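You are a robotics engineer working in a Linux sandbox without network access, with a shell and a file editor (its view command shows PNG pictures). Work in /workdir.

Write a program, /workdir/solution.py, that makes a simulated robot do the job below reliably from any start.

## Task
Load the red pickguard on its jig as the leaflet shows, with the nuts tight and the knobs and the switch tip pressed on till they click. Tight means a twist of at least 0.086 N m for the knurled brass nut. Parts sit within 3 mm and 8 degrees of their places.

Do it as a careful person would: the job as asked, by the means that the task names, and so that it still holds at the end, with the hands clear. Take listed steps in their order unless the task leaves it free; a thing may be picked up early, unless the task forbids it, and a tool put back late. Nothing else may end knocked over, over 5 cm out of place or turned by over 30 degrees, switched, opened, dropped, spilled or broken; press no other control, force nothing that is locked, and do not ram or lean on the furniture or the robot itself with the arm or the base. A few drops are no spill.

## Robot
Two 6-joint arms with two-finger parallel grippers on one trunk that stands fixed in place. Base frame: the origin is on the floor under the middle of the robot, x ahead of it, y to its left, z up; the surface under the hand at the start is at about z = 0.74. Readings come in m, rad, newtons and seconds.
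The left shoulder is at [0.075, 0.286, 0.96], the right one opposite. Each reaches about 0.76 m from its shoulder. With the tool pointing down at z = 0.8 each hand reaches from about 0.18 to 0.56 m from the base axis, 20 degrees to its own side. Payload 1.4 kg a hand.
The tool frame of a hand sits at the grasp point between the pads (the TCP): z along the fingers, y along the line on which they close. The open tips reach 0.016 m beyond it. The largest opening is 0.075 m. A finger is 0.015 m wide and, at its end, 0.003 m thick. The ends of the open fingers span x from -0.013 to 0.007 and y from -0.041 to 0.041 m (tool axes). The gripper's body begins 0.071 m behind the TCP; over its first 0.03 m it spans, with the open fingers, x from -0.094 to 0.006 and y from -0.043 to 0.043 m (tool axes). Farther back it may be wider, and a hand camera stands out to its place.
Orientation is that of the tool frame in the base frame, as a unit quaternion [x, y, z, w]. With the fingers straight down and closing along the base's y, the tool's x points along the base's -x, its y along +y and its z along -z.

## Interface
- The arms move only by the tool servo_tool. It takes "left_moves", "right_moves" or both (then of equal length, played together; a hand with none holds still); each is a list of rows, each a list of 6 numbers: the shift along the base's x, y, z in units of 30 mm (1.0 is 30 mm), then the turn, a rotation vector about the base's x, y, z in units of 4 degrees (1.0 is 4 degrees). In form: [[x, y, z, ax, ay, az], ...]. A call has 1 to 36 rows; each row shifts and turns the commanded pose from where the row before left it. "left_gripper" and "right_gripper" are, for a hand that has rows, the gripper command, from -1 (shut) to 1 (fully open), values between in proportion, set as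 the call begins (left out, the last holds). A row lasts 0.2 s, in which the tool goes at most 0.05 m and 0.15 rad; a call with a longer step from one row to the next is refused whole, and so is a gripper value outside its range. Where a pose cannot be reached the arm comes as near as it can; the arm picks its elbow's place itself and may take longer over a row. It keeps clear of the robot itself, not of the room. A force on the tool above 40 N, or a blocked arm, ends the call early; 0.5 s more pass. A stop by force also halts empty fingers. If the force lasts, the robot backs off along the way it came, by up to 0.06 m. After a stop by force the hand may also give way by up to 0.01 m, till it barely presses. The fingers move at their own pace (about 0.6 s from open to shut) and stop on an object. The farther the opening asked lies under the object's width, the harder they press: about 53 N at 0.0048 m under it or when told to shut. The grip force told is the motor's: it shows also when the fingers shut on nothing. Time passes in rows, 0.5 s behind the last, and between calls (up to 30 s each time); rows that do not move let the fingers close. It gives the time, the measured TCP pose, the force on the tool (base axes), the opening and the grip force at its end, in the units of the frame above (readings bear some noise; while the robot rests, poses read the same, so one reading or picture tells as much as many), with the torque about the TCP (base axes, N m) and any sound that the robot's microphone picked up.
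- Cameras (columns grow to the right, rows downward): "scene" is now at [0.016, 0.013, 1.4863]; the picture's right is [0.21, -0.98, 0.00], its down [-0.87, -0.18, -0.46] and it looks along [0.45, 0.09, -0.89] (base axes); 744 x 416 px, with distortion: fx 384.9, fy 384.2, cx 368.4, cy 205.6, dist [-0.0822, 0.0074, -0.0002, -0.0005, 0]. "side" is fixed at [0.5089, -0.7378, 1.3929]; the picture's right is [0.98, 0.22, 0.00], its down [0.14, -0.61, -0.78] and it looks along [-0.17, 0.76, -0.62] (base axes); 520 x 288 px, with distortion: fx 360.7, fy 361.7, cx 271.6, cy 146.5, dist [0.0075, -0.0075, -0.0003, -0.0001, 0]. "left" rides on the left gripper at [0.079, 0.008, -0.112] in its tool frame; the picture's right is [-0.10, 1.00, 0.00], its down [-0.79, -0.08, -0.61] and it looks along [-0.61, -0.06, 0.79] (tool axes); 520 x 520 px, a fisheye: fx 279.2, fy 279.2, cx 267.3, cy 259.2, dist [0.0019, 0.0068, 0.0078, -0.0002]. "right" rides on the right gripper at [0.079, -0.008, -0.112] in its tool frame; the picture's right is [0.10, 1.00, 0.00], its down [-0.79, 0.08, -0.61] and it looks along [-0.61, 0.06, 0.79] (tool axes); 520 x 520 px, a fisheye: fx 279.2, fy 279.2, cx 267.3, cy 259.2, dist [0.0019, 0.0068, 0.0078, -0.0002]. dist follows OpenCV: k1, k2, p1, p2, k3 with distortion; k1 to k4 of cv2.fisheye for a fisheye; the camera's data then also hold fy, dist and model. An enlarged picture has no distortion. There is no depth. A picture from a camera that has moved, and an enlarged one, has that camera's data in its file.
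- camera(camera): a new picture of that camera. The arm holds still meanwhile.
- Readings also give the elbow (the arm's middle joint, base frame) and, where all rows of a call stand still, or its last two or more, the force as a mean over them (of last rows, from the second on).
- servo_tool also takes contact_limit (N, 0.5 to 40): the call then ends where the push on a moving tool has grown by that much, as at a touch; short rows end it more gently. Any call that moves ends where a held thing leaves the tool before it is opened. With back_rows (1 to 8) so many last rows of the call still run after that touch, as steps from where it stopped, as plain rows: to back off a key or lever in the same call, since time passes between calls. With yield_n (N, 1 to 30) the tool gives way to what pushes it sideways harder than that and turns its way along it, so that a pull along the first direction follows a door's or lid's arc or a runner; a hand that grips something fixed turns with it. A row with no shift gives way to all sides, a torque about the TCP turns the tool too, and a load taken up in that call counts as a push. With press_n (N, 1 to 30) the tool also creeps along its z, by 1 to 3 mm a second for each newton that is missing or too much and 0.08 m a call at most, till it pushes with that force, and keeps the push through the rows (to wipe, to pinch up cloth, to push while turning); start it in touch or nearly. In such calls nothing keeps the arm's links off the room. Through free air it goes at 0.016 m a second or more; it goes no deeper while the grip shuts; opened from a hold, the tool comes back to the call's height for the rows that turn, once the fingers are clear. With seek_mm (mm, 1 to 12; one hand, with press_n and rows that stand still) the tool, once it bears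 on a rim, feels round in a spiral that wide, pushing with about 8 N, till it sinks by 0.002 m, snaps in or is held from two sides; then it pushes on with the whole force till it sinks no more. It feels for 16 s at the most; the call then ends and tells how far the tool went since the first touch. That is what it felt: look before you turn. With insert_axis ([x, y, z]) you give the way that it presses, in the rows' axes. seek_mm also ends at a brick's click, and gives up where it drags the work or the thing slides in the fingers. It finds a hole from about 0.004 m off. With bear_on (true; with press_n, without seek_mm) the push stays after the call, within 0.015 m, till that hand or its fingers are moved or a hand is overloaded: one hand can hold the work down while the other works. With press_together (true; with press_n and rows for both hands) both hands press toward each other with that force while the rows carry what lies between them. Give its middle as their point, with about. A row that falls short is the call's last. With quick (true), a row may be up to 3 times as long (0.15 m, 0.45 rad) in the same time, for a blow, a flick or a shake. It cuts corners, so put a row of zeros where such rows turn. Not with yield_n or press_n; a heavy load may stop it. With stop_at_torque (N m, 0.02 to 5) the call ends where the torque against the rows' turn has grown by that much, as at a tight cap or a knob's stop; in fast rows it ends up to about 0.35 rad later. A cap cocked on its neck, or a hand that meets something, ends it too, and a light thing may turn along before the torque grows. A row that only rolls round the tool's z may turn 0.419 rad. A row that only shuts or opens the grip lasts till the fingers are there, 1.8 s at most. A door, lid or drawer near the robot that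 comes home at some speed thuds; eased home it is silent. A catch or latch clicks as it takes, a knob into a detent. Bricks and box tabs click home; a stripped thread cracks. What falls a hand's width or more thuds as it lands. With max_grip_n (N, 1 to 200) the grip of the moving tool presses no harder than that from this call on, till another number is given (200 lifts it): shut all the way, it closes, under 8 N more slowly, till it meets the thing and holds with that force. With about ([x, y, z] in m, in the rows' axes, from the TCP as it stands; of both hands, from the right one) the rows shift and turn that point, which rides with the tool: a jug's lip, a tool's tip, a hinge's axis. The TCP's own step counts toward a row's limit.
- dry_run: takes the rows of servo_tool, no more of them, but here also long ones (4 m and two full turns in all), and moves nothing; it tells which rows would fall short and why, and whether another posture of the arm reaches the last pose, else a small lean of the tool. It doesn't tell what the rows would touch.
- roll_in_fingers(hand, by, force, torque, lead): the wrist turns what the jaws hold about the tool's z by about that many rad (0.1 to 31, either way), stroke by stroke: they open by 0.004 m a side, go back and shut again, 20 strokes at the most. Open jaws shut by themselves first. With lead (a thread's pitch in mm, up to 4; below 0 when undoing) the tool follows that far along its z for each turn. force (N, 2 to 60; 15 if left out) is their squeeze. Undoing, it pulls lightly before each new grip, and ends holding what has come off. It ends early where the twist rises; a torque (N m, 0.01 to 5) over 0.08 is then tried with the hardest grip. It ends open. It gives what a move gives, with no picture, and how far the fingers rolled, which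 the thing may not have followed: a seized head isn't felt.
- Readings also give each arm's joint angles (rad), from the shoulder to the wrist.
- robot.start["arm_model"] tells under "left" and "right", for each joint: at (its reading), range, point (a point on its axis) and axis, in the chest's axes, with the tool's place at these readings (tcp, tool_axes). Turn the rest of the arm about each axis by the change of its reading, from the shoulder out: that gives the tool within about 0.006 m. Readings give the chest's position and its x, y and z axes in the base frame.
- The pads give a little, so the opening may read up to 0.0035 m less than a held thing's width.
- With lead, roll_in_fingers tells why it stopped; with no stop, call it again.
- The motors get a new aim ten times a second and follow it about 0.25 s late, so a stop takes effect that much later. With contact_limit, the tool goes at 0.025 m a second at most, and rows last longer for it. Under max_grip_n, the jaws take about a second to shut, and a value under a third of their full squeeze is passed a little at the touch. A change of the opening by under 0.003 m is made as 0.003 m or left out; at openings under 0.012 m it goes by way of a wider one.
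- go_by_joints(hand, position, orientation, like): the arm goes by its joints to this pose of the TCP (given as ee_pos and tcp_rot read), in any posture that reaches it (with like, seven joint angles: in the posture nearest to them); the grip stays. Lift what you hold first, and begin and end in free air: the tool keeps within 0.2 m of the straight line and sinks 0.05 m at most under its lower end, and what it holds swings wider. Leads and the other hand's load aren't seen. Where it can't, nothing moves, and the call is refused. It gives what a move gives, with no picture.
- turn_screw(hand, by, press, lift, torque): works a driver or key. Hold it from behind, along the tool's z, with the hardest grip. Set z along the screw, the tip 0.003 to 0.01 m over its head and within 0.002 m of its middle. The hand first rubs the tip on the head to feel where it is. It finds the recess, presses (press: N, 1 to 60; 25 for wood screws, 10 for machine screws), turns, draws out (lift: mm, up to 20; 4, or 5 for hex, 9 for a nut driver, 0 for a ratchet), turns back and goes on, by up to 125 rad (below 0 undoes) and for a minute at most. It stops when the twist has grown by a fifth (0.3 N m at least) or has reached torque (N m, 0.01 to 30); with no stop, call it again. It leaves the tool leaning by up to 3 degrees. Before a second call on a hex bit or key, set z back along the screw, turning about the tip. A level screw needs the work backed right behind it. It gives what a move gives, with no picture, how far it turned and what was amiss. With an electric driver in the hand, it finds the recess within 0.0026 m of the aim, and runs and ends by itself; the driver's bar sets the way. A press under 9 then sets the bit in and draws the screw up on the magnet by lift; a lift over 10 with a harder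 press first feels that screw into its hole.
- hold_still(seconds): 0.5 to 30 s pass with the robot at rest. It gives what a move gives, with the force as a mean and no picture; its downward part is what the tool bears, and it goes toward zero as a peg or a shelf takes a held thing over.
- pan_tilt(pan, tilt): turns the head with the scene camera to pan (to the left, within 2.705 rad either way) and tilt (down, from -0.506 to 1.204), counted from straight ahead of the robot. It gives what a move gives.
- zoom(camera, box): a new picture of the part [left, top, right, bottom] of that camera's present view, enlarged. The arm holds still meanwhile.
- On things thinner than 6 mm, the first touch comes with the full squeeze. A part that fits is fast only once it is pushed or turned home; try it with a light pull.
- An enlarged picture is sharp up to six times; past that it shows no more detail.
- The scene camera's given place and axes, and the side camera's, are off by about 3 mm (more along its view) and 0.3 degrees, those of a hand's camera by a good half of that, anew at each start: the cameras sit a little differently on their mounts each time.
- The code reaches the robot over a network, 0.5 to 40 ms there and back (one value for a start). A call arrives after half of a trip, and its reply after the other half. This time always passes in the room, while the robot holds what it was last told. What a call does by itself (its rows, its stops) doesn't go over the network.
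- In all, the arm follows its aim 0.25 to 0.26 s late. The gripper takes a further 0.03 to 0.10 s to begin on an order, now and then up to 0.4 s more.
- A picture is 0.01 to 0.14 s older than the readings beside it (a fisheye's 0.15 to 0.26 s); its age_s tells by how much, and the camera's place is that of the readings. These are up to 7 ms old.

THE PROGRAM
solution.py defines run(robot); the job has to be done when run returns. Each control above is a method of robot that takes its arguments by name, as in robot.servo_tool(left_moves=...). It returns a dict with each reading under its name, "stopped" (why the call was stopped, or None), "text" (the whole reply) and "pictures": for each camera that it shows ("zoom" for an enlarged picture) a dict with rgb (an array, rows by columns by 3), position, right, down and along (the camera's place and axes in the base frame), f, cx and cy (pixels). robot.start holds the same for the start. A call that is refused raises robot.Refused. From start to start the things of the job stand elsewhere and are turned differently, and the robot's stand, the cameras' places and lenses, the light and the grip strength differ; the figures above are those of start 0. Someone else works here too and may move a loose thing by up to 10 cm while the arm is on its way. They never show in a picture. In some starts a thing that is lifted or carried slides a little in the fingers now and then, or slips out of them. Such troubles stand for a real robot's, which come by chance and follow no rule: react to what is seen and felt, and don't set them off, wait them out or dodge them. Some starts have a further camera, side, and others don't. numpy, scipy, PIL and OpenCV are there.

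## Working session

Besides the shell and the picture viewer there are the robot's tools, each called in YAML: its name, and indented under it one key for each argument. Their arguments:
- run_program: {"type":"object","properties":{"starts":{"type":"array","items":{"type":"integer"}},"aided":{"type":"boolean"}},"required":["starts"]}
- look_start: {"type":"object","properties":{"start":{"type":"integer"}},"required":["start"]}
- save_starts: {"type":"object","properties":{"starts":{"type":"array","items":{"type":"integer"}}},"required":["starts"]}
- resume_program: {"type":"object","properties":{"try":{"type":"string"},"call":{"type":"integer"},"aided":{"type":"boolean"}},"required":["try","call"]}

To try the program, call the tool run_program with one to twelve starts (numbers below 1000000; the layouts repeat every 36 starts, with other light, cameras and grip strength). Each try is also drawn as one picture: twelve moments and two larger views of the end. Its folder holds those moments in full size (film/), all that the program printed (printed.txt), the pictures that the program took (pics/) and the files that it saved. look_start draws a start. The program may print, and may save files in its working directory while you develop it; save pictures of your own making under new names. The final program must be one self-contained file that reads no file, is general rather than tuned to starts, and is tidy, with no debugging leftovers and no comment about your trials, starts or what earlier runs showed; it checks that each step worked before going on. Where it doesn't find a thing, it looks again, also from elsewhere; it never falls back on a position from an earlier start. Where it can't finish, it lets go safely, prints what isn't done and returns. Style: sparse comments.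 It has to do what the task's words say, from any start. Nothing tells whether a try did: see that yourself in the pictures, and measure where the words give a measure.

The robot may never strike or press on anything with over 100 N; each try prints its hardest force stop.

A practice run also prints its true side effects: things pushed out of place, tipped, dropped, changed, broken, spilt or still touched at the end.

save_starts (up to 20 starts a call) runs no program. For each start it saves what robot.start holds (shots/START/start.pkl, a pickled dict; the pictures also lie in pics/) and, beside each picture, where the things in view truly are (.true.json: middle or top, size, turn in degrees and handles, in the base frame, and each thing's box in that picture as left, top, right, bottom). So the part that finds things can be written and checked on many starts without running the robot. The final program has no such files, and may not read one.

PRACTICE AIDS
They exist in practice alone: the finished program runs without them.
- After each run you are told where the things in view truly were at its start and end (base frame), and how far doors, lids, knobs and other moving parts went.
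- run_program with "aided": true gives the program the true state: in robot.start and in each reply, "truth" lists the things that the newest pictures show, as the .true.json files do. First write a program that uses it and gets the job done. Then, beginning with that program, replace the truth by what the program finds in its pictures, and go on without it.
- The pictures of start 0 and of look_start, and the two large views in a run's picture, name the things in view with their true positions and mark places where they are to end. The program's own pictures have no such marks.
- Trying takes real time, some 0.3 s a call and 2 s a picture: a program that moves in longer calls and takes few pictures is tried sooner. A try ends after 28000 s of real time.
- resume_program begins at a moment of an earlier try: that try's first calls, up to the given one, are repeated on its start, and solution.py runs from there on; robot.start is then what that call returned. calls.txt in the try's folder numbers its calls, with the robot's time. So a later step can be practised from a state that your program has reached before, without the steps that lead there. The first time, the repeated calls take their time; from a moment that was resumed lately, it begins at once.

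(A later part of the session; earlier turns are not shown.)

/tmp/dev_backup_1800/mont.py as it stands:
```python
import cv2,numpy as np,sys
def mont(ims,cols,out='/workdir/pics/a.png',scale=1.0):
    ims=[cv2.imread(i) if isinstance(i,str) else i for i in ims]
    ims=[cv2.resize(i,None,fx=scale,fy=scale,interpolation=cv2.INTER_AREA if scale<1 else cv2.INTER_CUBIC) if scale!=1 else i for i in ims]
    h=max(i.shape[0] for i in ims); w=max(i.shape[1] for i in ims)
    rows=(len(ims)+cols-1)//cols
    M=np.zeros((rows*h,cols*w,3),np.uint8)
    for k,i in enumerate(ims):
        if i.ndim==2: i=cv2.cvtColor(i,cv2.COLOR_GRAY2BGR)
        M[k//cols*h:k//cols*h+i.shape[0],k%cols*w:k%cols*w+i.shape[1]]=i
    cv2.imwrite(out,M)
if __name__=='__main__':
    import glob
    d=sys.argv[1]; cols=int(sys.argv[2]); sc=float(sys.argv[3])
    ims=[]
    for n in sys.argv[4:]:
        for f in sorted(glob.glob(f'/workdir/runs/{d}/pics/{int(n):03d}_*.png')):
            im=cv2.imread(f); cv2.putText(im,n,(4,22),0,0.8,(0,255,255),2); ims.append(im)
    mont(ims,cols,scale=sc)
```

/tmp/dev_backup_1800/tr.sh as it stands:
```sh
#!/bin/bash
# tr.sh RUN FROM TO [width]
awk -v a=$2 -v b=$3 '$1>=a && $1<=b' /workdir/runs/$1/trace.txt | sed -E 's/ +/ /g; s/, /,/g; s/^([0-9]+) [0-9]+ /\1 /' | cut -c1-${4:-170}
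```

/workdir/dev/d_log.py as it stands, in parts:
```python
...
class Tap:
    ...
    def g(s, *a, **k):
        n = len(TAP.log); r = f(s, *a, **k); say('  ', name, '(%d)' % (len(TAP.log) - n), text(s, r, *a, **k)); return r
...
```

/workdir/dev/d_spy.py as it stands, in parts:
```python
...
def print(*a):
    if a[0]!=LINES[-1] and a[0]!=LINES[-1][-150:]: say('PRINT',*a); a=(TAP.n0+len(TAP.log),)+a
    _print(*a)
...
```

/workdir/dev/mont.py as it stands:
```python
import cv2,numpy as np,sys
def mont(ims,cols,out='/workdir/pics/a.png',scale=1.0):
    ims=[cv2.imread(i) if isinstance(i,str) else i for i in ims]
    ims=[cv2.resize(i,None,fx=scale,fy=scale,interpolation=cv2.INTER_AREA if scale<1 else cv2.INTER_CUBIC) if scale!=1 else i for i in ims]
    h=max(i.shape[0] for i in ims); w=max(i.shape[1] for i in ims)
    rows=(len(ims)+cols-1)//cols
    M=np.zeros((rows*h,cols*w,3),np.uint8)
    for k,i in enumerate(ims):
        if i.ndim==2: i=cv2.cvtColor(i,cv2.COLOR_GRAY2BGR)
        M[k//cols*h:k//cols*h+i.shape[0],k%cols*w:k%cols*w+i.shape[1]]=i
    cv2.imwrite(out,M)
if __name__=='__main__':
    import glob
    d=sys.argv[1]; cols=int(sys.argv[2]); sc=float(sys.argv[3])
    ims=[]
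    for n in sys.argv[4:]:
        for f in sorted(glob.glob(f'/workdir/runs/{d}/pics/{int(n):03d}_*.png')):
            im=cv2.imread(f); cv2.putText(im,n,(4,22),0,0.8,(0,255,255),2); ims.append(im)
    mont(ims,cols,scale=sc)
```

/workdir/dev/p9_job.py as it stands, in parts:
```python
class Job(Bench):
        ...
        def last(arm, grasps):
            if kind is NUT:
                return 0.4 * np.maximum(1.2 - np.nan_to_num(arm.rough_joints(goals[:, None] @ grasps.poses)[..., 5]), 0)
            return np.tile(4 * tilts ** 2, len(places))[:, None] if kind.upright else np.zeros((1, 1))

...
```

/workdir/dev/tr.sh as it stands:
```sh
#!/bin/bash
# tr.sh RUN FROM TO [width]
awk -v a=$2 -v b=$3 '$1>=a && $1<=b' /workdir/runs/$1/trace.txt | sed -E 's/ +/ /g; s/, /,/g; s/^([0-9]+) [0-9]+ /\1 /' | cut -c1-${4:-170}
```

```bash
cd /workdir/dev; grep -v "fit match\|fit see_held\|  move" ../runs/041_start152/trace.txt | awk '$1>=1850' | cut -c1-200 | grep -v "settle" | head -90
```

```text
1855 2479    feel False 1.8,1.0,0.7 1.6,1.0,0.2 1.5,1.1,0.1 1.7,0.9,-0.1 1.5,1.1,-0.2 1.3,1.0,-0.3 1.3,1.0,-0.3 1.2,1.0,-0.2 1.2,1.0,-0.2 1.2,1.0,-0.2 1.2,1.0,-0.2 1.2,1.0,-0.2 [-1.9, 2.4, 1.2]
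1856 2481    descend (1) f 4 above 1.0 z 22.3 F [1.3, 0.5, 6.6] 
1857 2482    descend (1) f 8 above 0.4 z 20.7 F [-0.3, 0.1, 10.6] 
1858 2483    descend (1) f 12 above 0.7 z 19.4 F [0.6, 0.3, 13.6] 
1859 2483    fit fit_mounted sup 0.67 n 80 [-0.1, 0.7, -3.3] [-0.0, 0.0, 0.1]
1860 2483    fit fit_mounted sup 0.65 n 552 [-0.2, 0.6, -3.6] [0.1, 0.1, 0.0]
1860 2483    see_held sup 0.65 n 12 [0.1, 0.0, 0.0] [0.1, 0.1, 0.0]
1860 2483    sight (2) part-point [2.7, 1.6, -0.5] -3.3
1870 2491    fit fit_mounted sup 0.68 n 71 [-0.1, -0.1, 0.9] [-0.0, -0.0, 0.1]
1871 2491    fit fit_mounted sup 0.62 n 539 [-0.2, -0.3, 0.3] [-0.1, 0.0, -0.0]
1871 2491    see_held sup 0.67 n 12 [-0.0, -0.1, -0.0] [0.1, 0.0, -0.0]
1871 2491    fit refit sup 0.48 n 18 [0.3, -0.1, 0.0] [0.0, 0.0, 0.0]
1871 2491    sight (3) part-point [3.0, 0.5, 3.1] -4.4
1891 2506    feel False 2.4,0.6,2.4 1.4,1.4,0.5 1.2,1.4,0.2 1.5,1.2,0.3 0.9,1.6,-0.4 1.3,1.4,-0.3 1.3,1.3,-0.1 1.2,1.3,-0.4 1.5,1.1,-0.3 1.1,1.1,-0.4 1.1,1.1,-0.4 1.1,1.1,-0.4 [-1.8, 2.0, 1.5]
1892 2507    descend (1) f 4 above 0.9 z 21.6 F [1.8, 0.9, 8.9] 
1893 2509    descend (1) f 8 above 1.0 z 20.6 F [0.0, 1.2, 9.5] 
1894 2510    descend (1) f 12 above 0.4 z 19.0 F [1.2, 0.2, 14.5] 
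1895 2510    fit fit_mounted sup 0.69 n 80 [-0.3, 1.2, -3.7] [0.0, 0.0, 0.1]
1896 2510    fit fit_mounted sup 0.65 n 553 [-0.4, 1.1, -4.0] [0.2, 0.1, 0.0]
1896 2510    see_held sup 0.71 n 12 [-0.0, 0.1, -0.0] [0.1, 0.1, 0.0]
1896 2510    sight (2) part-point [2.2, 2.0, -0.5] -3.0
1907 2519    touch (3) True [0.6, -0.2, 3.4] [-0.3, -0.0, 0.3]
1909 2520    fit fit_mounted sup 0.70 n 69 [-0.2, -0.1, 0.5] [-0.0, -0.0, 0.1]
1910 2520    fit fit_mounted sup 0.63 n 543 [-0.3, -0.2, -0.1] [-0.0, 0.0, -0.0]
1910 2520    see_held sup 0.66 n 12 [0.0, -0.0, -0.0] [0.0, 0.1, -0.0]
1910 2520    sight (3) part-point [4.6, -1.2, 3.6] -4.5
1911 2521    gauge [-1.9, -0.2, 3.4]
1919 2526    fit fit_mounted sup 0.64 n 74 [2.2, 1.9, -0.1] [-0.0, 0.0, 0.0]
1920 2526    fit fit_mounted sup 0.62 n 547 [2.2, 1.8, -0.3] [0.0, -0.1, 0.2]
1920 2526    see_held sup 0.67 n 10 [0.1, -0.1, -0.1] [0.0, 0.2, -0.0]
1920 2526    fit refit sup 0.73 n 5 [0.2, -0.1, -0.0] [0.0, 0.0, 0.1]
1920 2526    sight (3) part-point [-1.1, -3.1, 4.4] 4.9
1940 2541    feel False -0.4,-2.7,2.2 -0.4,-2.6,2.2 -0.8,-1.9,1.4 -0.5,-2.0,1.5 -0.3,-2.1,1.7 -0.3,-2.1,1.5 -0.3,-2.1,1.5 -0.3,-2.1,1.0 -0.6,-1.9,0.8 -0.6,-1.9,1.0 -0.7,-1.9,1.5 -0.6,-2.0,1.6 [0.6, -0
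1941 2543    descend (1) f 4 above 0.4 z 23.5 F [0.8, -0.2, 8.0] 
1942 2544    descend (1) f 8 above 0.2 z 21.7 F [1.2, 0.0, 11.4] 
1943 2546    descend (1) f 12 above 0.8 z 20.4 F [1.0, -0.1, 14.0] 
1944 2546    fit fit_mounted sup 0.78 n 45 [-1.7, 0.9, -2.8] [0.0, 0.0, 0.1]
1945 2546    fit fit_mounted sup 0.62 n 469 [-1.8, 0.7, -3.6] [0.1, 0.1, -0.1]
1945 2546    see_held sup 0.61 n 9 [0.0, -0.0, -0.0] [-0.1, 0.1, -0.0]
1945 2546    sight (2) part-point [-0.9, -2.6, 0.6] -5.0
1955 2553    fit fit_mounted sup 0.65 n 66 [0.6, 1.4, 0.8] [-0.0, -0.0, 0.2]
1956 2553    fit fit_mounted sup 0.59 n 526 [0.5, 1.1, 0.3] [0.1, -0.1, -0.0]
1956 2553    see_held sup 0.64 n 9 [0.0, 0.0, -0.0] [-0.1, 0.1, -0.0]
1956 2553    fit refit sup 0.73 n 5 [0.1, -0.0, -0.0] [0.0, 0.0, 0.0]
1956 2553    sight (3) part-point [-0.8, -2.2, 3.9] -4.7
1976 2568    feel False -0.1,-1.2,2.3 0.1,-1.3,2.2 -0.3,-1.3,1.5 -0.2,-1.2,1.5 -0.0,-1.3,1.6 0.1,-1.4,1.4 -0.1,-1.3,1.4 -0.2,-1.3,1.1 -0.1,-1.3,1.1 0.0,-1.4,1.1 0.1,-1.4,1.0 0.3,-1.7,1.0 [0.4, -0.0, -
1977 2570    descend (1) f 4 above 0.8 z 23.9 F [0.6, 0.6, 6.7] 
1978 2571    descend (1) f 8 above 0.3 z 22.2 F [1.2, -0.1, 10.0] 
1979 2572    descend (1) f 12 above -0.3 z 19.9 F [-2.8, 0.5, 12.8] 
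1980 2572    fit fit_mounted sup 0.69 n 55 [-0.9, 2.4, -3.5] [0.0, 0.0, 0.2]
1981 2572    fit fit_mounted sup 0.60 n 497 [-1.0, 2.0, -4.0] [0.2, 0.3, 0.1]
1981 2572    see_held sup 0.66 n 10 [0.0, 0.0, -0.1] [0.0, 0.2, 0.0]
1981 2572    sight (2) part-point [-1.0, -2.5, 0.5] -4.9
1993 2582    touch (9) True [-0.9, 0.1, -3.6] [0.2, 0.8, 0.4]
1995 2583    fit fit_mounted sup 0.73 n 53 [-1.1, -2.0, 0.5] [-0.0, -0.0, 0.2]
1996 2583    fit fit_mounted sup 0.59 n 500 [-1.4, -2.3, -0.4] [-0.1, 0.0, -0.2]
1996 2583    see_held sup 0.70 n 10 [-0.0, -0.0, -0.1] [0.0, 0.2, 0.0]
1996 2583    sight (3) part-point [4.2, 1.0, -3.0] -4.3
1997 2584    gauge [1.7, 0.2, -3.0]
2002 2587    fit fit_mounted sup 0.67 n 67 [-0.9, -0.7, 0.4] [-0.0, 0.0, 0.2]
2003 2587    fit fit_mounted sup 0.59 n 534 [-1.2, -1.1, -0.3] [-0.0, 0.0, -0.1]
2003 2587    see_held sup 0.61 n 12 [-0.0, 0.1, 0.0] [0.0, -0.1, 0.0]
2003 2587    fit refit sup 0.58 n 26 [-0.4, -0.3, -0.0] [0.0, -0.0, -0.1]
2003 2587    sight (3) part-point [2.2, 1.3, 2.6] -4.4
2023 2602    feel False 1.1,0.8,0.5 1.6,0.2,0.1 0.2,0.5,-0.4 1.3,-0.1,-0.5 0.4,0.5,-0.7 1.2,0.2,-0.7 1.1,-0.2,-0.5 0.3,0.1,-0.7 0.4,0.2,-0.7 0.5,0.2,-0.6 0.5,0.2,-0.6 0.6,0.0,-0.5 [-2.5, 2.7, 1.3]
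2024 2604    descend (1) f 4 above 0.2 z 21.3 F [-0.1, 1.3, 6.4] 
2025 2605    descend (1) f 8 above 1.3 z 20.5 F [2.6, 1.0, 11.0] 
2026 2607    descend (1) f 12 above 0.7 z 19.2 F [0.1, 0.6, 13.1] 
2027 2607    fit fit_mounted sup 0.69 n 60 [-1.9, -0.6, -3.1] [0.0, -0.0, 0.1]
2028 2607    fit fit_mounted sup 0.64 n 503 [-2.1, -0.8, -3.6] [0.0, 0.2, -0.1]
2028 2607    see_held sup 0.72 n 12 [0.0, 0.1, 0.0] [0.0, -0.0, 0.0]
2028 2607    sight (2) part-point [2.7, 1.6, -0.7] -2.8
2038 2614    fit fit_mounted sup 0.66 n 67 [-0.1, -0.6, 1.2] [-0.0, -0.0, 0.2]
2039 2614    fit fit_mounted sup 0.59 n 536 [-0.3, -0.9, 0.6] [-0.1, 0.1, 0.0]
2039 2614    see_held sup 0.64 n 12 [-0.0, -0.1, 0.0] [-0.0, -0.1, -0.0]
2039 2614    fit refit sup 0.52 n 19 [0.2, -0.3, -0.0] [0.0, 0.0, -0.1]
2039 2614    sight (3) part-point [2.5, 0.9, 2.2] -4.1
2059 2629    feel False 1.7,-0.0,2.1 1.5,-0.2,-0.0 1.2,-0.0,-0.4 1.4,-0.3,-0.2 0.8,0.1,-0.5 0.8,-0.0,-0.4 0.9,-0.1,-0.4 1.1,-0.2,-0.3 0.9,-0.2,-0.4 0.9,-0.2,-0.4 0.9,-0.2,-0.4 0.9,-0.2,-0.4 [-1.4, 1.4
2060 2631    descend (1) f 4 above 0.3 z 20.7 F [0.2, 1.0, 5.2] 
2061 2632    descend (1) f 8 above 0.7 z 19.4 F [1.2, 1.2, 11.8] 
2062 2634    descend (1) f 12 above 1.0 z 18.4 F [0.4, 1.2, 14.3] 
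2063 2634    fit fit_mounted sup 0.71 n 64 [-1.6, 0.5, -3.7] [0.0, -0.0, 0.1]
2064 2634    fit fit_mounted sup 0.63 n 514 [-1.7, 0.3, -4.5] [0.1, 0.1, -0.2]
2064 2634    see_held sup 0.70 n 12 [-0.0, 0.0, 0.0] [0.0, -0.0, 0.0]
2064 2634    sight (2) part-point [3.3, 0.5, -0.7] -2.8
2064 2634 FAILED Failed('the switch tip does not go into its place')
2064 2634 PRINT Trouble: the switch tip does not go into its place
2066 2636 PRINT Trouble: there is no room to put the switch tip down
2068 2639 PRINT Trouble: there is no room to put the switch tip down
2070 2642 PRINT Trouble: there is no room to put the switch tip down
```

```bash
cd /workdir/dev; grep -n "STEP 18" ../runs/041_start152/trace.txt; grep -v "fit match\|fit see_held\|  move\|settle\|fit fit_mounted" ../runs/041_start152/trace.txt | awk '$1>=1600 && $1<1735' | sed -E 's/ +/ /g; s/, /,/g' | cut -c1-150 | tail -42; grep "^206[5-9]\|^207" ../runs/041_start152/trace.txt | cut -c1-220 | head -24; cat crop.py | head -20
```

```text
1820:1596 2215 STEP 18 switch tip
1608 2250 grip (1) 11.4
1609 2251 grip (1) 10.8
1611 2253 see_held sup 0.70 n 12 [-0.4,0.3,-0.2] [-0.0,-0.1,-0.1]
1617 2262 grip (1) 21.7
1618 2264 PICK lying switch tip left [281.3,239.6,740.0] w 11.8 lean -30 final
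1627 2282 grip (1) 11.8
1628 2283 grip (1) 11.1
1630 2285 see_held sup 0.65 n 26 [0.3,0.1,0.3] [-0.1,0.2,0.1]
1637 2300 grip (1) 22.1
1641 2309 at_rest (0) switch tip [281.8,239.5,749.0] tilt 0 sup 0.71
1641 2309 inspect (3) switch tip [281.8,239.5,740.5] -78
1641 2309 stand_up (11) STOOD
1641 2309 PICK switch tip left [281.8,239.5,740.5] w 11.8 lean -0 final
1649 2322 grip (1) 11.8
1650 2323 grip (1) 11.1
1652 2324 see_held sup 0.74 n 13 [0.2,0.3,0.2] [-0.1,0.0,0.0]
1658 2336 see_held sup 0.67 n 13 [0.1,-0.0,0.1] [-0.1,-0.0,0.0]
1658 2336 fit refit sup 0.50 n 33 [-0.4,-0.0,-0.0] [0.0,-0.0,-0.1]
1658 2336 sight (2) part-point [-1.5,1.2,8.7] -4.8
1668 2344 touch (9) True [-0.1,-0.1,-6.0] [0.4,0.8,0.3]
1671 2345 see_held sup 0.80 n 13 [-0.0,-0.0,-0.1] [0.1,0.3,0.0]
1671 2345 sight (3) part-point [5.0,-1.4,-5.3] -4.8
1672 2346 gauge [2.3,0.2,-4.1]
1682 2352 see_held sup 0.59 n 13 [0.1,0.3,0.2] [-0.1,-0.2,0.0]
1682 2352 fit refit sup 0.39 n 19 [-0.3,0.1,-0.0] [-0.0,-0.0,-0.0]
1682 2352 sight (3) part-point [1.9,-1.7,4.8] -4.8
1702 2367 feel False 1.8,-1.3,4.2 1.9,-1.3,4.2 1.9,-1.4,4.4 -0.0,-0.3,4.4 0.7,-0.7,4.7 0.3,-0.5,4.7 -0.1,-0.2,4.5 0.5,-0.6,4.0 0.2,-0.4,4.0 0.9,-0.8,4
1703 2368 descend (1) f 4 above 1.3 z 27.0 F [-0.6,0.4,6.1] 
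1704 2370 descend (1) f 8 above 0.8 z 25.8 F [-1.6,0.4,9.8] 
1705 2371 descend (1) f 12 above 1.0 z 24.8 F [0.6,-0.2,14.4] 
1707 2371 see_held sup 0.66 n 13 [0.0,0.0,0.0] [-0.1,-0.0,0.0]
1707 2371 sight (2) part-point [-0.2,-0.6,4.3] -4.9
1718 2379 see_held sup 0.64 n 13 [-0.1,-0.0,0.0] [-0.1,-0.1,0.0]
1718 2379 fit refit sup 0.63 n 25 [-0.6,-0.2,-0.0] [0.0,-0.0,0.0]
1718 2379 sight (3) part-point [1.8,-0.5,5.0] -4.5
207 333    move (1) [1.4, -1.3, 1.9] [-0.2, -0.3, -0.3]
2066 2636    move (1) [0.1, -0.0, 0.7] [-0.0, -0.1, -0.1]
2066 2636 PRINT Trouble: there is no room to put the switch tip down
2068 2639    move (1) [0.1, -0.7, 1.5] [-0.1, -0.2, -0.1]
2068 2639 PRINT Trouble: there is no room to put the switch tip down
2070 2642    move (1) [1.1, -1.1, 2.2] [-0.2, -0.5, -0.1]
2070 2642 PRINT Trouble: there is no room to put the switch tip down
2072 2644    move (1) [0.2, -0.7, 0.1] [-0.0, -0.1, -0.1]
2072 2644 PRINT Trouble: there is no room to put the switch tip down
2074 2647 PRINT Trouble: the left arm was stopped
2075 2648 PRINT Trouble: a pose is out of reach
2075 2648 PRINT Stopped: a pose is out of reach
2076 2648 PRINT Trouble: a pose is out of reach
2078 2650 ! servo_tool heard: thud
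2078 2650    grip (1) 22.1
2078 2650 PRINT Trouble: a pose is out of reach
# crop.py SIZE FRACTION marks run:call[:cx,cy] ... -> a.png
from fake import *
from mont import mont
ims=[]; size,fr=int(sys.argv[1]),float(sys.argv[2])
for a in sys.argv[4:]:
    p=a.split(':'); R=Replay(p[0]); c=min(R.pic,key=lambda k:abs(k-int(p[1])-0.1)); im=cv2.imread(R.pic[c]); h,w=im.shape[:2]
    cx,cy=map(float,p[2].split(',')) if len(p)>2 else (0.5,0.5); r=int(fr*h/2)
    x,y=int(np.clip(cx*w,r,w-r)),int(np.clip(cy*h,r,h-r)); im=cv2.resize(im[y-r:y+r,x-r:x+r],(size,size),interpolation=cv2.INTER_CUBIC)
    im=(255*(im/255.)**0.7).astype(np.uint8)
    for j,(n,who,uv) in enumerate([m for m in R.d['marks'] if m[0]==c and sys.argv[3]=='1']):
        for u in (uv-[x-r,y-r]+0.5)*size/(2*r)-0.5:
            if abs(u).max()<3000: cv2.circle(im,(int(u[0]*16),int(u[1]*16)),20,[(0,255,0),(255,0,255),(0,0,255),(255,255,0)][j%4],-1,cv2.LINE_AA,4)
    cv2.putText(im,str(c),(4,22),0,0.7,(0,255,255),2); ims.append(im)
mont(ims,min(4,len(ims)),'/workdir/pics/a.png')
```

```bash
cd /workdir/dev; python crop.py 420 0.6 1 041_start152:1657 041_start152:1670 041_start152:1681 041_start152:1706 041_start152:1765 041_start152:1787 041_start152:1919 041_start152:2063
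```

```text
(no output)
```

View /workdir/pics/a.png

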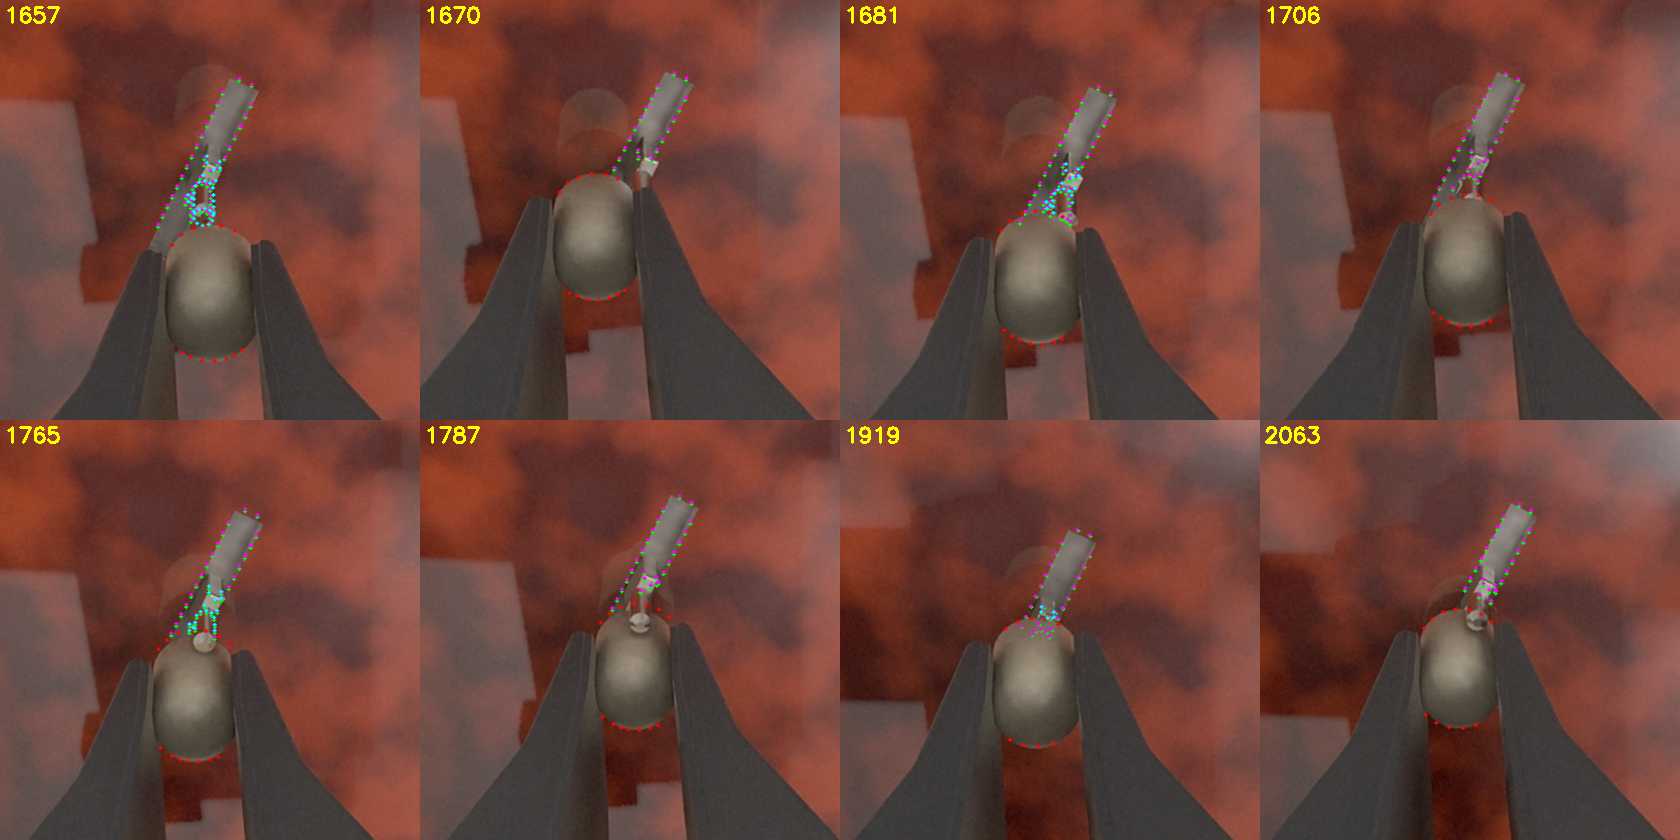

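```bash
cd /workdir/dev; cat > st3.py <<'E'
import glob,re,ast,numpy as np,sys
for name in sys.argv[1:]:
  print('==',name)
  for f in sorted(glob.glob('../runs/03[89]_*/trace.txt')+glob.glob('../runs/04[1-9]_*/trace.txt')):
    cur=None; out=[]; last=None
    for l in open(f):
        if ' STEP ' in l: cur=' '.join(l.split()[4:]); 
        if cur!=name: continue
        if ' sight ' in l and 'part-point' in l: last=ast.literal_eval(l[l.index('['):l.index(']')+1])
        if ' touch ' in l: t='T' if 'True' in l else 'F'
        if ' gauge ' in l: g=ast.literal_eval(l[l.index('['):]); out.append('%s r%.1f g%.1f'%(t,np.hypot(*last[:2]),g[2]))
        if 'SEATED' in l: out.append('OK')
        if 'FAILED' in l: out.append('FAIL')
    if out: print(f.split('/')[2],' | '.join(out))
E
python st3.py "switch tip"; python st3.py pot knob | grep -o "T r[0-9.]* g[-0-9.]*\|==.*" | python -c "
import sys,numpy as np
A=[]
def show():
    if A: a=np.array(A); print(len(a),'r',np.percentile(a[:,0],[1,10,50,90,99]).round(1),'g',np.percentile(a[:,1],[1,10,50,90,99]).round(1))
for l in sys.stdin:
    if l[0]=='=': show(); A.clear(); print(l.strip())
    else: p=l.split(); A.append((float(p[1][1:]),float(p[2][1:])))
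show()"
```

```text
== switch tip
038_start40 FAIL | FAIL | OK
038_start43 OK
038_start46 FAIL | FAIL | FAIL | FAIL | FAIL | OK
038_start78 FAIL | FAIL | OK
038_start84 OK
038_start87 FAIL | FAIL | OK
039_start110 T r3.0 g0.7 | OK
039_start119 T r2.5 g-1.1 | OK
039_start75 T r3.9 g-0.3 | OK
039_start77 T r4.8 g0.3 | OK
039_start80 T r3.8 g-1.0 | T r5.4 g-1.1 | F r1.1 g0.0 | OK
039_start81 T r4.2 g-0.1 | OK
039_start85 T r2.9 g-0.2 | OK
039_start86 T r5.0 g-0.8 | OK
039_start88 T r4.0 g-0.0 | OK
041_start109 T r3.3 g-0.6 | OK
041_start125 FAIL | T r3.6 g0.2 | T r3.5 g0.3 | T r3.4 g0.3 | T r4.3 g0.2 | T r3.8 g0.1 | FAIL | T r2.5 g2.1 | OK
041_start146 T r3.4 g0.8 | T r3.1 g0.7 | T r2.8 g-2.9 | T r3.9 g3.2 | T r3.4 g0.4 | OK
041_start149 F r1.2 g0.0 | FAIL | F r3.4 g0.0 | FAIL | F r1.8 g0.0 | FAIL | F r0.7 g0.0 | FAIL | F r1.0 g0.0 | FAIL | F r0.9 g0.0 | FAIL | FAIL
041_start151 T r3.8 g-0.2 | OK
041_start152 T r5.2 g-4.1 | T r3.5 g-3.9 | T r3.9 g0.5 | T r4.8 g3.4 | T r4.3 g-3.0 | FAIL
== pot
68 r [2.6 3.4 4.5 6.2 7.6] g [-1.9 -1.4 -0.2  0.7  1.9]
== knob
49 r [4.  4.9 6.2 7.1 8. ] g [-3.7 -1.8 -0.4  1.4  3.2]
```

```bash
cd /workdir/dev; for r in 125 146; do echo == $r; n=$(grep "STEP 18" ../runs/041_start$r/trace.txt | tail -$([ $r = 125 ] && echo 2 || echo 1) | head -1 | cut -d' ' -f1); awk -v n=$n '$1>=n' ../runs/041_start$r/trace.txt | grep "PICK\|sight \|feel\|f 12\|gauge\|FAILED\|heard\|refit" | sed -E 's/ +/ /g; s/, /,/g; s/^([0-9]+) [0-9]+ /\1 /; s/feel (True|False) .* ([^ ]+ \[[^ ]+)$/feel \1 \2/; s/part-point//; s/descend \(1\)//' | cut -c1-70 | head -56 | paste - - | column -t -s$'\t'; done
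```

```text
== 125
== 146bash: column: command not found
bash: column: command not found
```

```bash
cd /workdir/dev; cat > tip.sh <<'E'
#!/bin/bash
# tip.sh RUN FROM [lines]
awk -v n=$2 '$1>=n' ../runs/$1/trace.txt | grep "PICK\|sight \|feel\|f 12\|gauge\|FAILED\|heard\|refit" | sed -E 's/ +/ /g; s/, /,/g; s/^([0-9]+) [0-9]+ /\1 /; s/feel (True|False) .* ([^ ]+ \[[^ ]+)$/feel \1 \2/; s/part-point//; s/descend \(1\)//' | cut -c1-70 | head -${3:-60} | paste -d'|' - - - 
E
chmod +x tip.sh; grep "STEP 18" ../runs/041_start125/trace.txt ../runs/041_start146/trace.txt; ./tip.sh 041_start125 1780 66; echo; ./tip.sh 041_start146 1860 66
```

```text
../runs/041_start125/trace.txt:1714 2487 STEP 18 switch tip
../runs/041_start125/trace.txt:1736 2560 STEP 18 switch tip
../runs/041_start125/trace.txt:2108 2964 STEP 18 switch tip
../runs/041_start146/trace.txt:1805 2687 STEP 18 switch tip
1784 PICK switch tip left [414.5,-163.2,743.0] w 11.8 lean 32 final|1800 fit refit sup 0.68 n 35 [0.1,-0.7,0.0] [0.0,0.0,0.0]|1800 sight (1)  [0.9,-1.7,12.2] 0.4
1810 sight (2)  [-0.1,-3.6,-0.9] 0.4|1811 gauge [-0.5,-0.1,0.2]|1816 fit refit sup 0.63 n 29 [0.2,-0.6,0.0] [0.0,0.0,0.0]
1816 sight (2)  [-0.3,0.5,1.7] 0.1|1830 feel True -1.1,0.3,-2.6 [0.3,0.2,-0.2]|1833  f 12 above -0.3 z 13.8 F [0.3,-0.9,13.1] 
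1834 sight (1)  [-1.5,0.5,-4.5] 0.2|1839 fit refit sup 0.68 n 35 [-0.1,-0.3,0.0] [0.0,-0.0,0.0]|1839 sight (2)  [0.5,-1.0,3.5] 0.1
1859 feel False 0.5,-0.2,0.7 [0.1,0.1,-0.0]|1862  f 12 above -0.1 z 18.3 F [-0.8,1.2,15.4] |1863 sight (1)  [3.8,-2.4,-0.5] 0.5
1873 sight (2)  [-1.5,-3.2,0.2] 0.4|1874 gauge [-0.2,-0.0,0.3]|1879 fit refit sup 0.63 n 33 [-0.2,-0.5,0.0] [0.0,-0.0,0.1]
1879 sight (2)  [1.2,0.2,2.0] 0.6|1898 feel False -0.1,-0.1,-1.5 [0.0,0.2,0.3]|1901  f 12 above 0.6 z 18.3 F [0.0,0.2,14.0] 
1902 sight (1)  [1.4,-0.5,-0.1] 0.4|1908 fit refit sup 0.65 n 35 [-0.0,-0.6,0.0] [0.0,0.0,0.1]|1908 sight (2)  [1.8,-0.1,4.0] 0.4
1914 feel True -1.4,0.5,-2.6 [0.0,0.6,-0.0]|1917  f 12 above -0.1 z 14.5 F [0.4,0.2,13.8] |1918 sight (1)  [-1.1,0.3,-4.4] 0.2
1927 sight (2)  [-0.3,-3.4,0.1] 0.1|1928 gauge [-0.1,-0.1,0.3]|1937 fit refit sup 0.64 n 35 [-0.1,-0.6,0.0] [0.0,-0.0,0.1]
1937 sight (2)  [0.6,-1.4,4.0] -0.0|1949 feel True -0.2,-0.5,-2.1 [0.0,0.8,0.0]|1952  f 12 above -0.1 z 14.2 F [-0.6,0.1,13.1] 
1953 sight (1)  [-1.1,-0.1,-4.4] 0.1|1961 fit refit sup 0.64 n 30 [0.0,-0.7,0.0] [0.0,0.0,0.1]|1961 sight (2)  [0.5,0.4,1.8] 0.2
1977 feel False 0.4,-0.2,0.6 [-0.3,0.4,-0.1]|1980  f 12 above 0.4 z 18.5 F [-0.4,-0.4,13.3] |1981 sight (1)  [2.0,-1.6,-0.5] 0.2
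1991 sight (2)  [-1.6,-4.0,0.2] 0.1|1992 gauge [-0.2,0.1,0.2]|1997 fit refit sup 0.57 n 35 [0.2,-0.8,0.0] [0.0,0.0,-0.0]
1997 sight (2)  [0.5,-0.9,2.7] 0.4|2003 feel True -1.2,0.5,-2.0 [-0.0,0.4,0.3]|2006  f 12 above 0.3 z 14.2 F [0.2,0.2,13.4] 
2007 sight (1)  [-0.6,-0.1,-4.7] 0.9|2013 fit refit sup 0.67 n 33 [0.0,-0.8,0.0] [0.0,0.0,0.1]|2013 sight (2)  [0.6,0.7,2.9] 0.4
2031 feel False 0.6,-0.2,0.0 [-0.5,0.4,0.2]|2034  f 12 above 0.7 z 17.9 F [-0.1,0.1,13.7] |2035 sight (1)  [4.0,-3.0,-1.0] 0.5
2045 sight (2)  [-1.8,-3.4,0.1] 0.4|2046 gauge [-0.1,0.1,0.1]|2051 fit refit sup 0.64 n 33 [0.1,-0.8,0.0] [0.0,0.0,0.0]
2051 sight (2)  [-0.1,-0.8,2.8] 0.3|2064 feel True -0.1,-0.5,-2.6 [0.3,0.9,0.3]|2067  f 12 above -0.2 z 14.2 F [-0.4,-0.9,11.9] 
2068 sight (1)  [-1.2,0.4,-4.3] 0.4|2073 fit refit sup 0.67 n 35 [-0.3,-0.6,0.0] [0.0,-0.0,0.1]|2073 sight (2)  [0.7,-0.2,3.7] 0.1
2089 feel False 0.3,-0.1,0.0 [0.1,0.9,-0.2]|2092  f 12 above 0.6 z 18.4 F [0.2,0.1,13.4] |2093 sight (1)  [2.3,-1.4,-0.5] 0.0
2093 FAILED Failed('the switch tip does not go into its place')|2111 PICK lying switch tip left [407.9,329.3,740.6] w 11.8 lean 32 fin|2137 PICK switch tip left [327.2,346.0,740.6] w 11.8 lean -12 final

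1862 fit refit sup 0.55 n 20 [-0.1,0.1,-0.0] [-0.0,-0.0,-0.0]|1862 sight (2)  [1.0,-0.7,2.8] 0.0|1882 feel False -0.3,-0.3,-0.3 [-0.1,0.7,0.1]
1885  f 12 above 1.4 z 21.9 F [-0.3,1.2,14.4] |1887 sight (2)  [0.9,-0.2,-0.5] 0.3|1894 fit refit sup 0.54 n 20 [-0.2,-0.0,-0.0] [-0.0,-0.0,-0.0]
1894 sight (2)  [0.6,-0.6,3.1] 0.1|1912 feel False 0.2,-0.1,1.0 [0.1,0.4,0.2]|1915  f 12 above 1.1 z 21.4 F [0.1,-0.7,14.9] 
1917 sight (2)  [0.2,-0.7,0.1] 0.3|1927 sight (2)  [1.7,-2.6,0.8] 0.2|1928 gauge [-0.4,-0.0,0.7]
1933 fit refit sup 0.52 n 27 [-0.2,0.1,-0.0] [-0.0,-0.0,-0.0]|1933 sight (2)  [1.0,-1.2,4.6] -0.1|1953 feel False 0.1,0.0,0.0 [-0.0,0.3,-0.1]
1956  f 12 above 1.2 z 21.4 F [-0.1,0.8,14.7] |1958 sight (2)  [0.4,0.7,-0.5] 0.2|1969 fit refit sup 0.50 n 16 [-0.2,0.1,-0.0] [-0.0,-0.0,-0.0]
1969 sight (3)  [-1.7,0.6,1.0] 0.1|1982 feel False 0.1,-0.0,-0.1 [-0.0,0.8,0.2]|1985  f 12 above 1.4 z 20.9 F [-0.9,1.0,14.2] 
1987 sight (2)  [1.1,0.1,-0.3] 0.1|2001 sight (3)  [-0.6,-2.7,-2.9] 0.1|2002 gauge [1.9,0.2,-2.9]
2011 fit refit sup 0.47 n 20 [-0.2,0.2,-0.0] [-0.0,-0.0,-0.0]|2011 sight (2)  [0.3,0.5,2.6] -0.0|2029 feel False 0.7,-0.2,1.1 [-0.3,0.7,0.1]
2032  f 12 above 1.2 z 23.2 F [-0.7,-1.3,14.1] |2033 sight (1)  [0.7,-1.1,2.5] -0.0|2041 fit refit sup 0.45 n 29 [-0.2,0.1,-0.0] [-0.0,-0.0,-0.0]
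2041 sight (2)  [1.8,-0.3,4.5] -0.0|2055 feel False -0.0,-0.2,0.4 [-0.2,1.3,0.0]|2058  f 12 above 1.7 z 24.2 F [-1.5,0.7,12.9] 
2060 sight (2)  [-1.0,-1.5,2.2] 0.0|2068 sight (2)  [2.8,-2.7,3.1] 0.1|2069 gauge [-2.0,-0.2,3.2]
2075 fit refit sup 0.45 n 25 [-0.1,0.1,-0.0] [-0.0,-0.0,-0.0]|2075 sight (2)  [1.2,-0.3,3.5] -0.1|2095 feel False -0.8,0.4,-0.7 [0.4,0.9,-0.1]
2098  f 12 above 1.0 z 21.1 F [0.6,0.7,16.2] |2100 sight (2)  [-0.0,0.9,-0.4] 0.0|2107 fit refit sup 0.49 n 20 [-0.2,0.2,-0.0] [-0.0,-0.0,-0.1]
2107 sight (2)  [0.6,-0.7,2.3] -0.0|2124 feel False 0.2,-0.3,-0.1 [0.7,0.7,0.1]|2127  f 12 above 1.3 z 21.6 F [-0.3,1.4,13.3] 
2128 sight (1)  [1.9,0.4,-0.4] 0.1|2137 sight (2)  [1.7,-2.9,0.4] 0.1|2138 gauge [-0.2,0.0,0.4]
2143 fit refit sup 0.48 n 20 [-0.2,0.2,-0.0] [-0.0,-0.0,-0.1]|2143 sight (2)  [0.9,0.8,1.0] 0.2|2157 feel False -0.6,0.1,-1.6 [0.0,1.3,0.4]
2160  f 12 above 1.2 z 20.2 F [-0.9,0.8,14.8] |2162 sight (2)  [-2.0,-1.0,-0.7] 0.7|2167 fit refit sup 0.52 n 27 [-0.1,0.2,0.0] [-0.0,-0.0,-0.0]
2167 sight (2)  [1.4,-1.0,4.5] 0.3|2187 feel False -0.2,-0.8,-0.2 [-0.0,1.2,0.3]|2190 ! servo_tool heard: snap
2190  f 12 above -3.0 z 12.4 F [0.1,-0.1,13.9] snap|2192 sight (2)  [-0.4,-2.3,-10.2] 0.5|2197 sight (2) 
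2197 fit refit sup 0.18 n 40 [0.0,0.0,0.0] [0.0,0.0,0.0]||
```

```bash
cd /workdir/dev; grep -l "seek_mm" *.py old/* 2>/dev/null; python crop.py 420 0.45 1 041_start146:1861 041_start146:1886 041_start146:1932 041_start146:1957 041_start146:2099 041_start146:2166 041_start146:2191 041_start146:2196
```

```text
x7.py
```

View /workdir/pics/a.png

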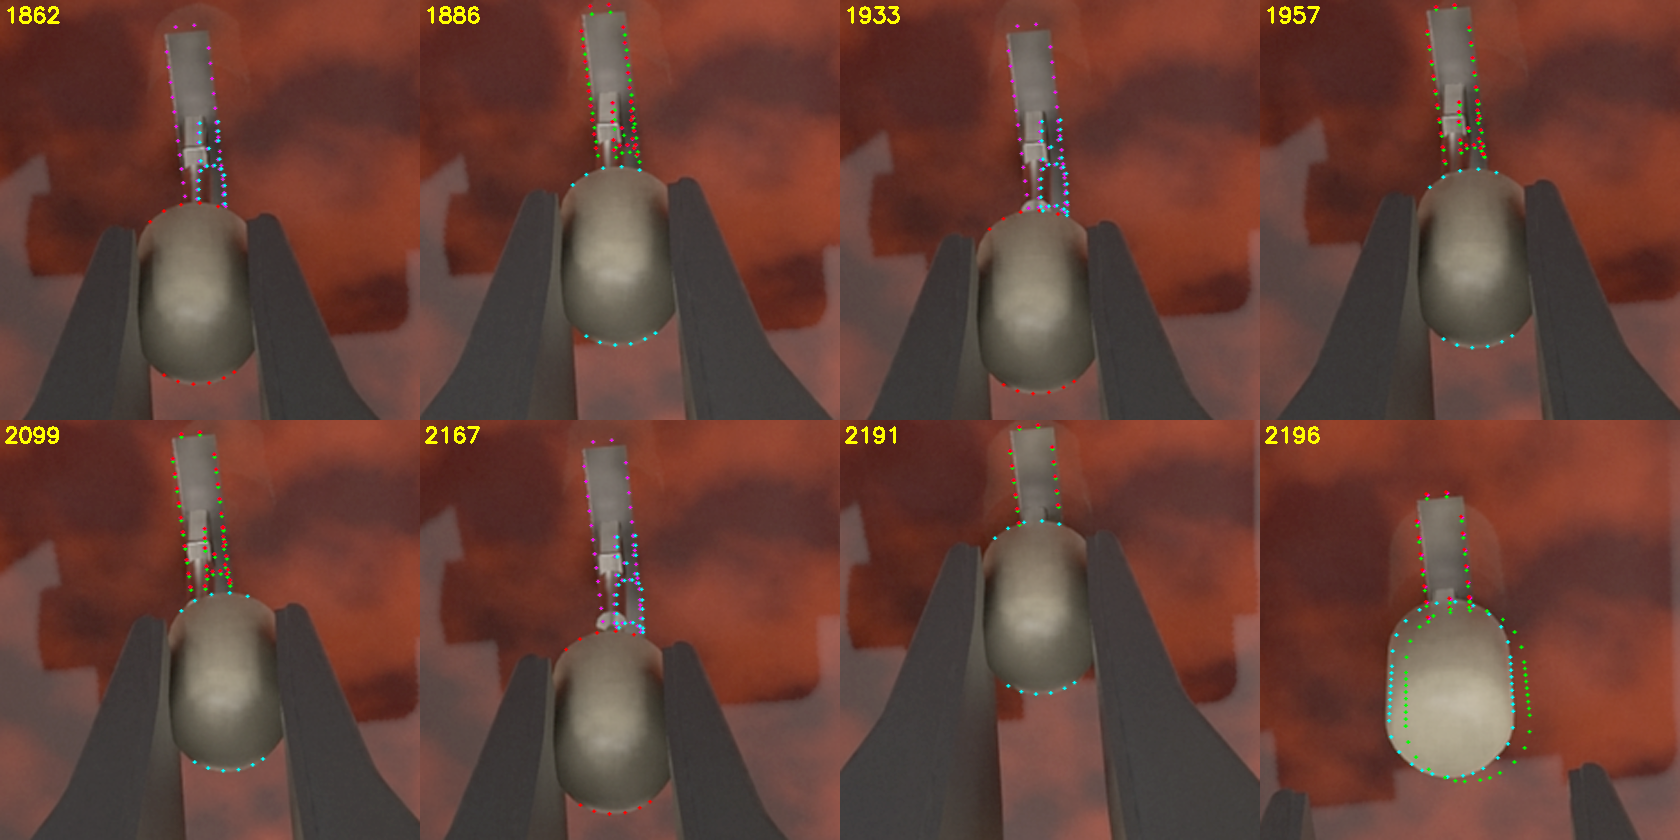

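```bash
cd /workdir/dev; ./tr.sh 041_start146 585 680 150 | grep -v "fit match\|fit see_held\| move \|settle" | tail -32; grep "SEATED switch \[" ../runs/039*/trace.txt ../runs/041*/trace.txt | sed -E 's/.*runs\///; s/\/trace.txt.*SEATED switch//'; cat x7.py | head -30 | cut -c1-200
```

```text
637 fit fit_mounted sup 0.66 n 286 [-0.1,-0.1,0.3] [-0.1,-0.0,-0.0]
637 see_held sup 0.57 n 138 [0.1,0.0,-0.2] [-0.5,0.1,-0.0]
637 sight (2) part-point [0.3,0.4,1.9] -0.1
646 feel True -0.2,0.2,-0.6 0.2,0.1,-3.0 [1.6,0.8,-0.2]
647 descend (1) f 1.5 above 1.2 z -23.8 F [-0.8,-0.1,4.8] 
648 fit fit_mounted sup 0.61 n 263 [-0.2,0.2,-0.4] [-0.0,-0.0,-0.0]
648 see_held sup 0.58 n 90 [-0.3,0.4,0.1] [-0.1,0.3,0.4]
648 sight (1) part-point [-0.2,1.4,-23.5] -0.6
650 grip (1) 22.3
652 fit fit_mounted sup 0.59 n 227 [-0.4,-0.0,-0.1] [0.0,0.1,-0.1]
652 sight (1) 
652 fit check_seated sup 0.66 n 157 [-0.1,0.2,-0.3] [-0.7,0.6,-0.1]
652 fit refit sup 0.67 n 158 [-0.2,0.2,-0.0] [-0.0,-0.0,-0.1]
652 check_seated (1) SEATED switch [-0.2,0.2,-0.0] [-0.0,-0.0,-0.1]
652 STEP 11 pickguard
652 PICK pickguard left [463.0,418.1,761.0] w 25.0 lean 22 final
665 grip (1) 24.8
666 grip (1) 23.9
668 see_held sup 0.59 n 261 [-0.8,0.3,-0.4] [0.1,-0.4,0.3]
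671 fit fit_mounted sup 0.62 n 1034 [0.2,-0.8,0.1] [-0.1,0.1,-0.0]
671 see_held sup 0.54 n 261 [-1.1,-0.1,0.1] [-0.1,0.6,0.5]
671 sight (1) guard [-5.6,2.7,84.7] [1.2,1.5,-0.3]
673 fit fit_mounted sup 0.59 n 820 [0.1,0.1,0.1] [-0.0,-0.0,0.0]
673 see_held sup 0.48 n 261 [0.0,-0.2,-0.5] [-0.5,-0.2,-0.2]
673 sight (1) guard [-5.0,1.2,60.6] [0.7,1.1,0.2]
675 fit fit_mounted sup 0.57 n 598 [-0.1,-0.0,0.1] [-0.0,0.0,-0.0]
675 see_held sup 0.49 n 261 [-0.1,-0.0,-0.1] [-0.1,0.1,0.0]
675 sight (1) guard [-5.4,2.2,44.8] [0.8,1.5,-0.1]
677 fit fit_mounted sup 0.50 n 437 [-0.0,-0.4,0.2] [0.0,0.0,-0.0]
677 fit fit_mounted sup 0.49 n 437 [-0.3,-0.4,0.7] [0.0,0.0,-0.0]
677 see_held sup 0.48 n 261 [-0.1,-0.0,-0.1] [-0.1,0.0,0.0]
677 sight (1) guard [-4.6,1.2,35.2] [0.4,0.9,-0.0]
039_start110 [-0.3, 0.0, -0.0] [-0.0, -0.0, 0.2]
039_start119 [0.4, 0.1, 0.0] [-0.0, 0.0, 0.2]
039_start73 [-0.1, 0.1, -0.0] [-0.0, -0.0, 0.8]
039_start75 [-0.3, -0.1, 0.0] [-0.0, -0.0, -0.1]
039_start77 [0.0, 0.2, 0.0] [-0.0, 0.0, 0.1]
039_start80 [-0.2, 0.1, 0.0] [-0.0, 0.0, -0.4]
039_start81 [0.0, 0.1, -0.0] [-0.0, 0.0, 0.1]
039_start85 [-0.7, -0.2, 0.0] [0.0, -0.0, -0.0]
039_start86 [-0.2, 0.1, -0.0] [-0.0, -0.0, -0.4]
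039_start88 [-0.2, -0.8, -0.0] [0.0, -0.0, 0.3]
041_start109 [-0.0, -0.6, 0.0] [0.0, 0.0, 0.0]
041_start125 [-0.3, 0.5, -0.0] [-0.0, -0.0, 0.0]
041_start144 [0.0, -0.1, -0.0] [0.0, 0.0, 0.0]
041_start146 [-0.2, 0.2, -0.0] [-0.0, -0.0, -0.1]
041_start148 [-0.3, -0.3, -0.0] [0.0, -0.0, 0.5]
041_start149 [0.0, 0.0, 0.0] [0.0, 0.0, 0.0]
041_start151 [0.2, -0.2, -0.0] [0.0, 0.0, -0.4]
041_start152 [-0.5, 0.1, 0.0] [-0.0, -0.0, 0.2]
def run(robot):
    g=Rig(robot); k='left'
    g.play({'right':g.jpath('right',np.array([-1.9,0.2,1.55,1.39,0,0]))})
    T=pose((0.47,0.075,0.81),rot_z(-0.4)@rot_y(-0.1)@DOWN)
    g.go(k,shifted(T,[0,0,0.04]),left_gripper=-1); g.go(k,T)
    def show(tag,txt=False): 
        r=g.last; P=g.read(k); g.log[-1]['tag']=tag
        print(tag,'t',r['time'],'cmdz %.1f'%((g.cmd[k][2,3]-T[2,3])*1000),((P[:3,3]-T[:3,3])*1000).round(1),((ik(k,g.cmd[k])-ik(k,P))*1000).round(0),r.get('left_mean force',r['left_ft_force']),r['stop
    def dither():
        q=ik(k,g.cmd[k]); g.play({k:[fk(k,q+a*0.001*np.array([0.5,1,0.8,1,1,0.6])) for a in (24,-20,16,-13,10,-7,4,0,0)]}); show('dither')
    def resync():
        g.last=robot.go_by_joints(hand=k,position=[float(x) for x in T[:3,3]],orientation=[float(x) for x in Rotation.from_matrix(T[:3,:3]).as_quat()]); g.cmd[k]=T; show('gbj'); dither()
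    dither(); resync()
    for d in (20,25,30,35,40,45,50,60,70,60,50,40,30,0):
        g.play({k:[shifted(T,[0,0,-d*0.001])]*3}); show('plain')
    dither(); resync()
    g.play({k:[shifted(T,[0,0,-d*0.001]) for d in range(4,60,4)]},contact_limit=4); show('contact')
    g.cmd[k]=g.read(k); g.play({k:[g.cmd[k]]*3}); show('zero'); g.play({k:[T]*2}); show('up'); dither(); resync()
    g.play({k:[shifted(T,[0,0,-0.022])]*2}); show('near')
    g.play({k:[g.cmd[k]]*15},press_n=15,insert_axis=[0,0,-1]); show('press')
    g.cmd[k]=g.read(k); g.play({k:[g.cmd[k]]*3}); show('zero'); g.play({k:[T]*2}); show('up'); dither(); resync()
    g.play({k:[shifted(T,[0,0,-0.022])]*2}); show('near')
    g.play({k:[g.cmd[k]]*3},press_n=10,insert_axis=[0,0,-1],seek_mm=3); show('seek')
    g.cmd[k]=g.read(k); g.play({k:[g.cmd[k]]*3}); show('zero'); g.play({k:[T]*2}); show('up'); dither(); resync()
    g.save()
```

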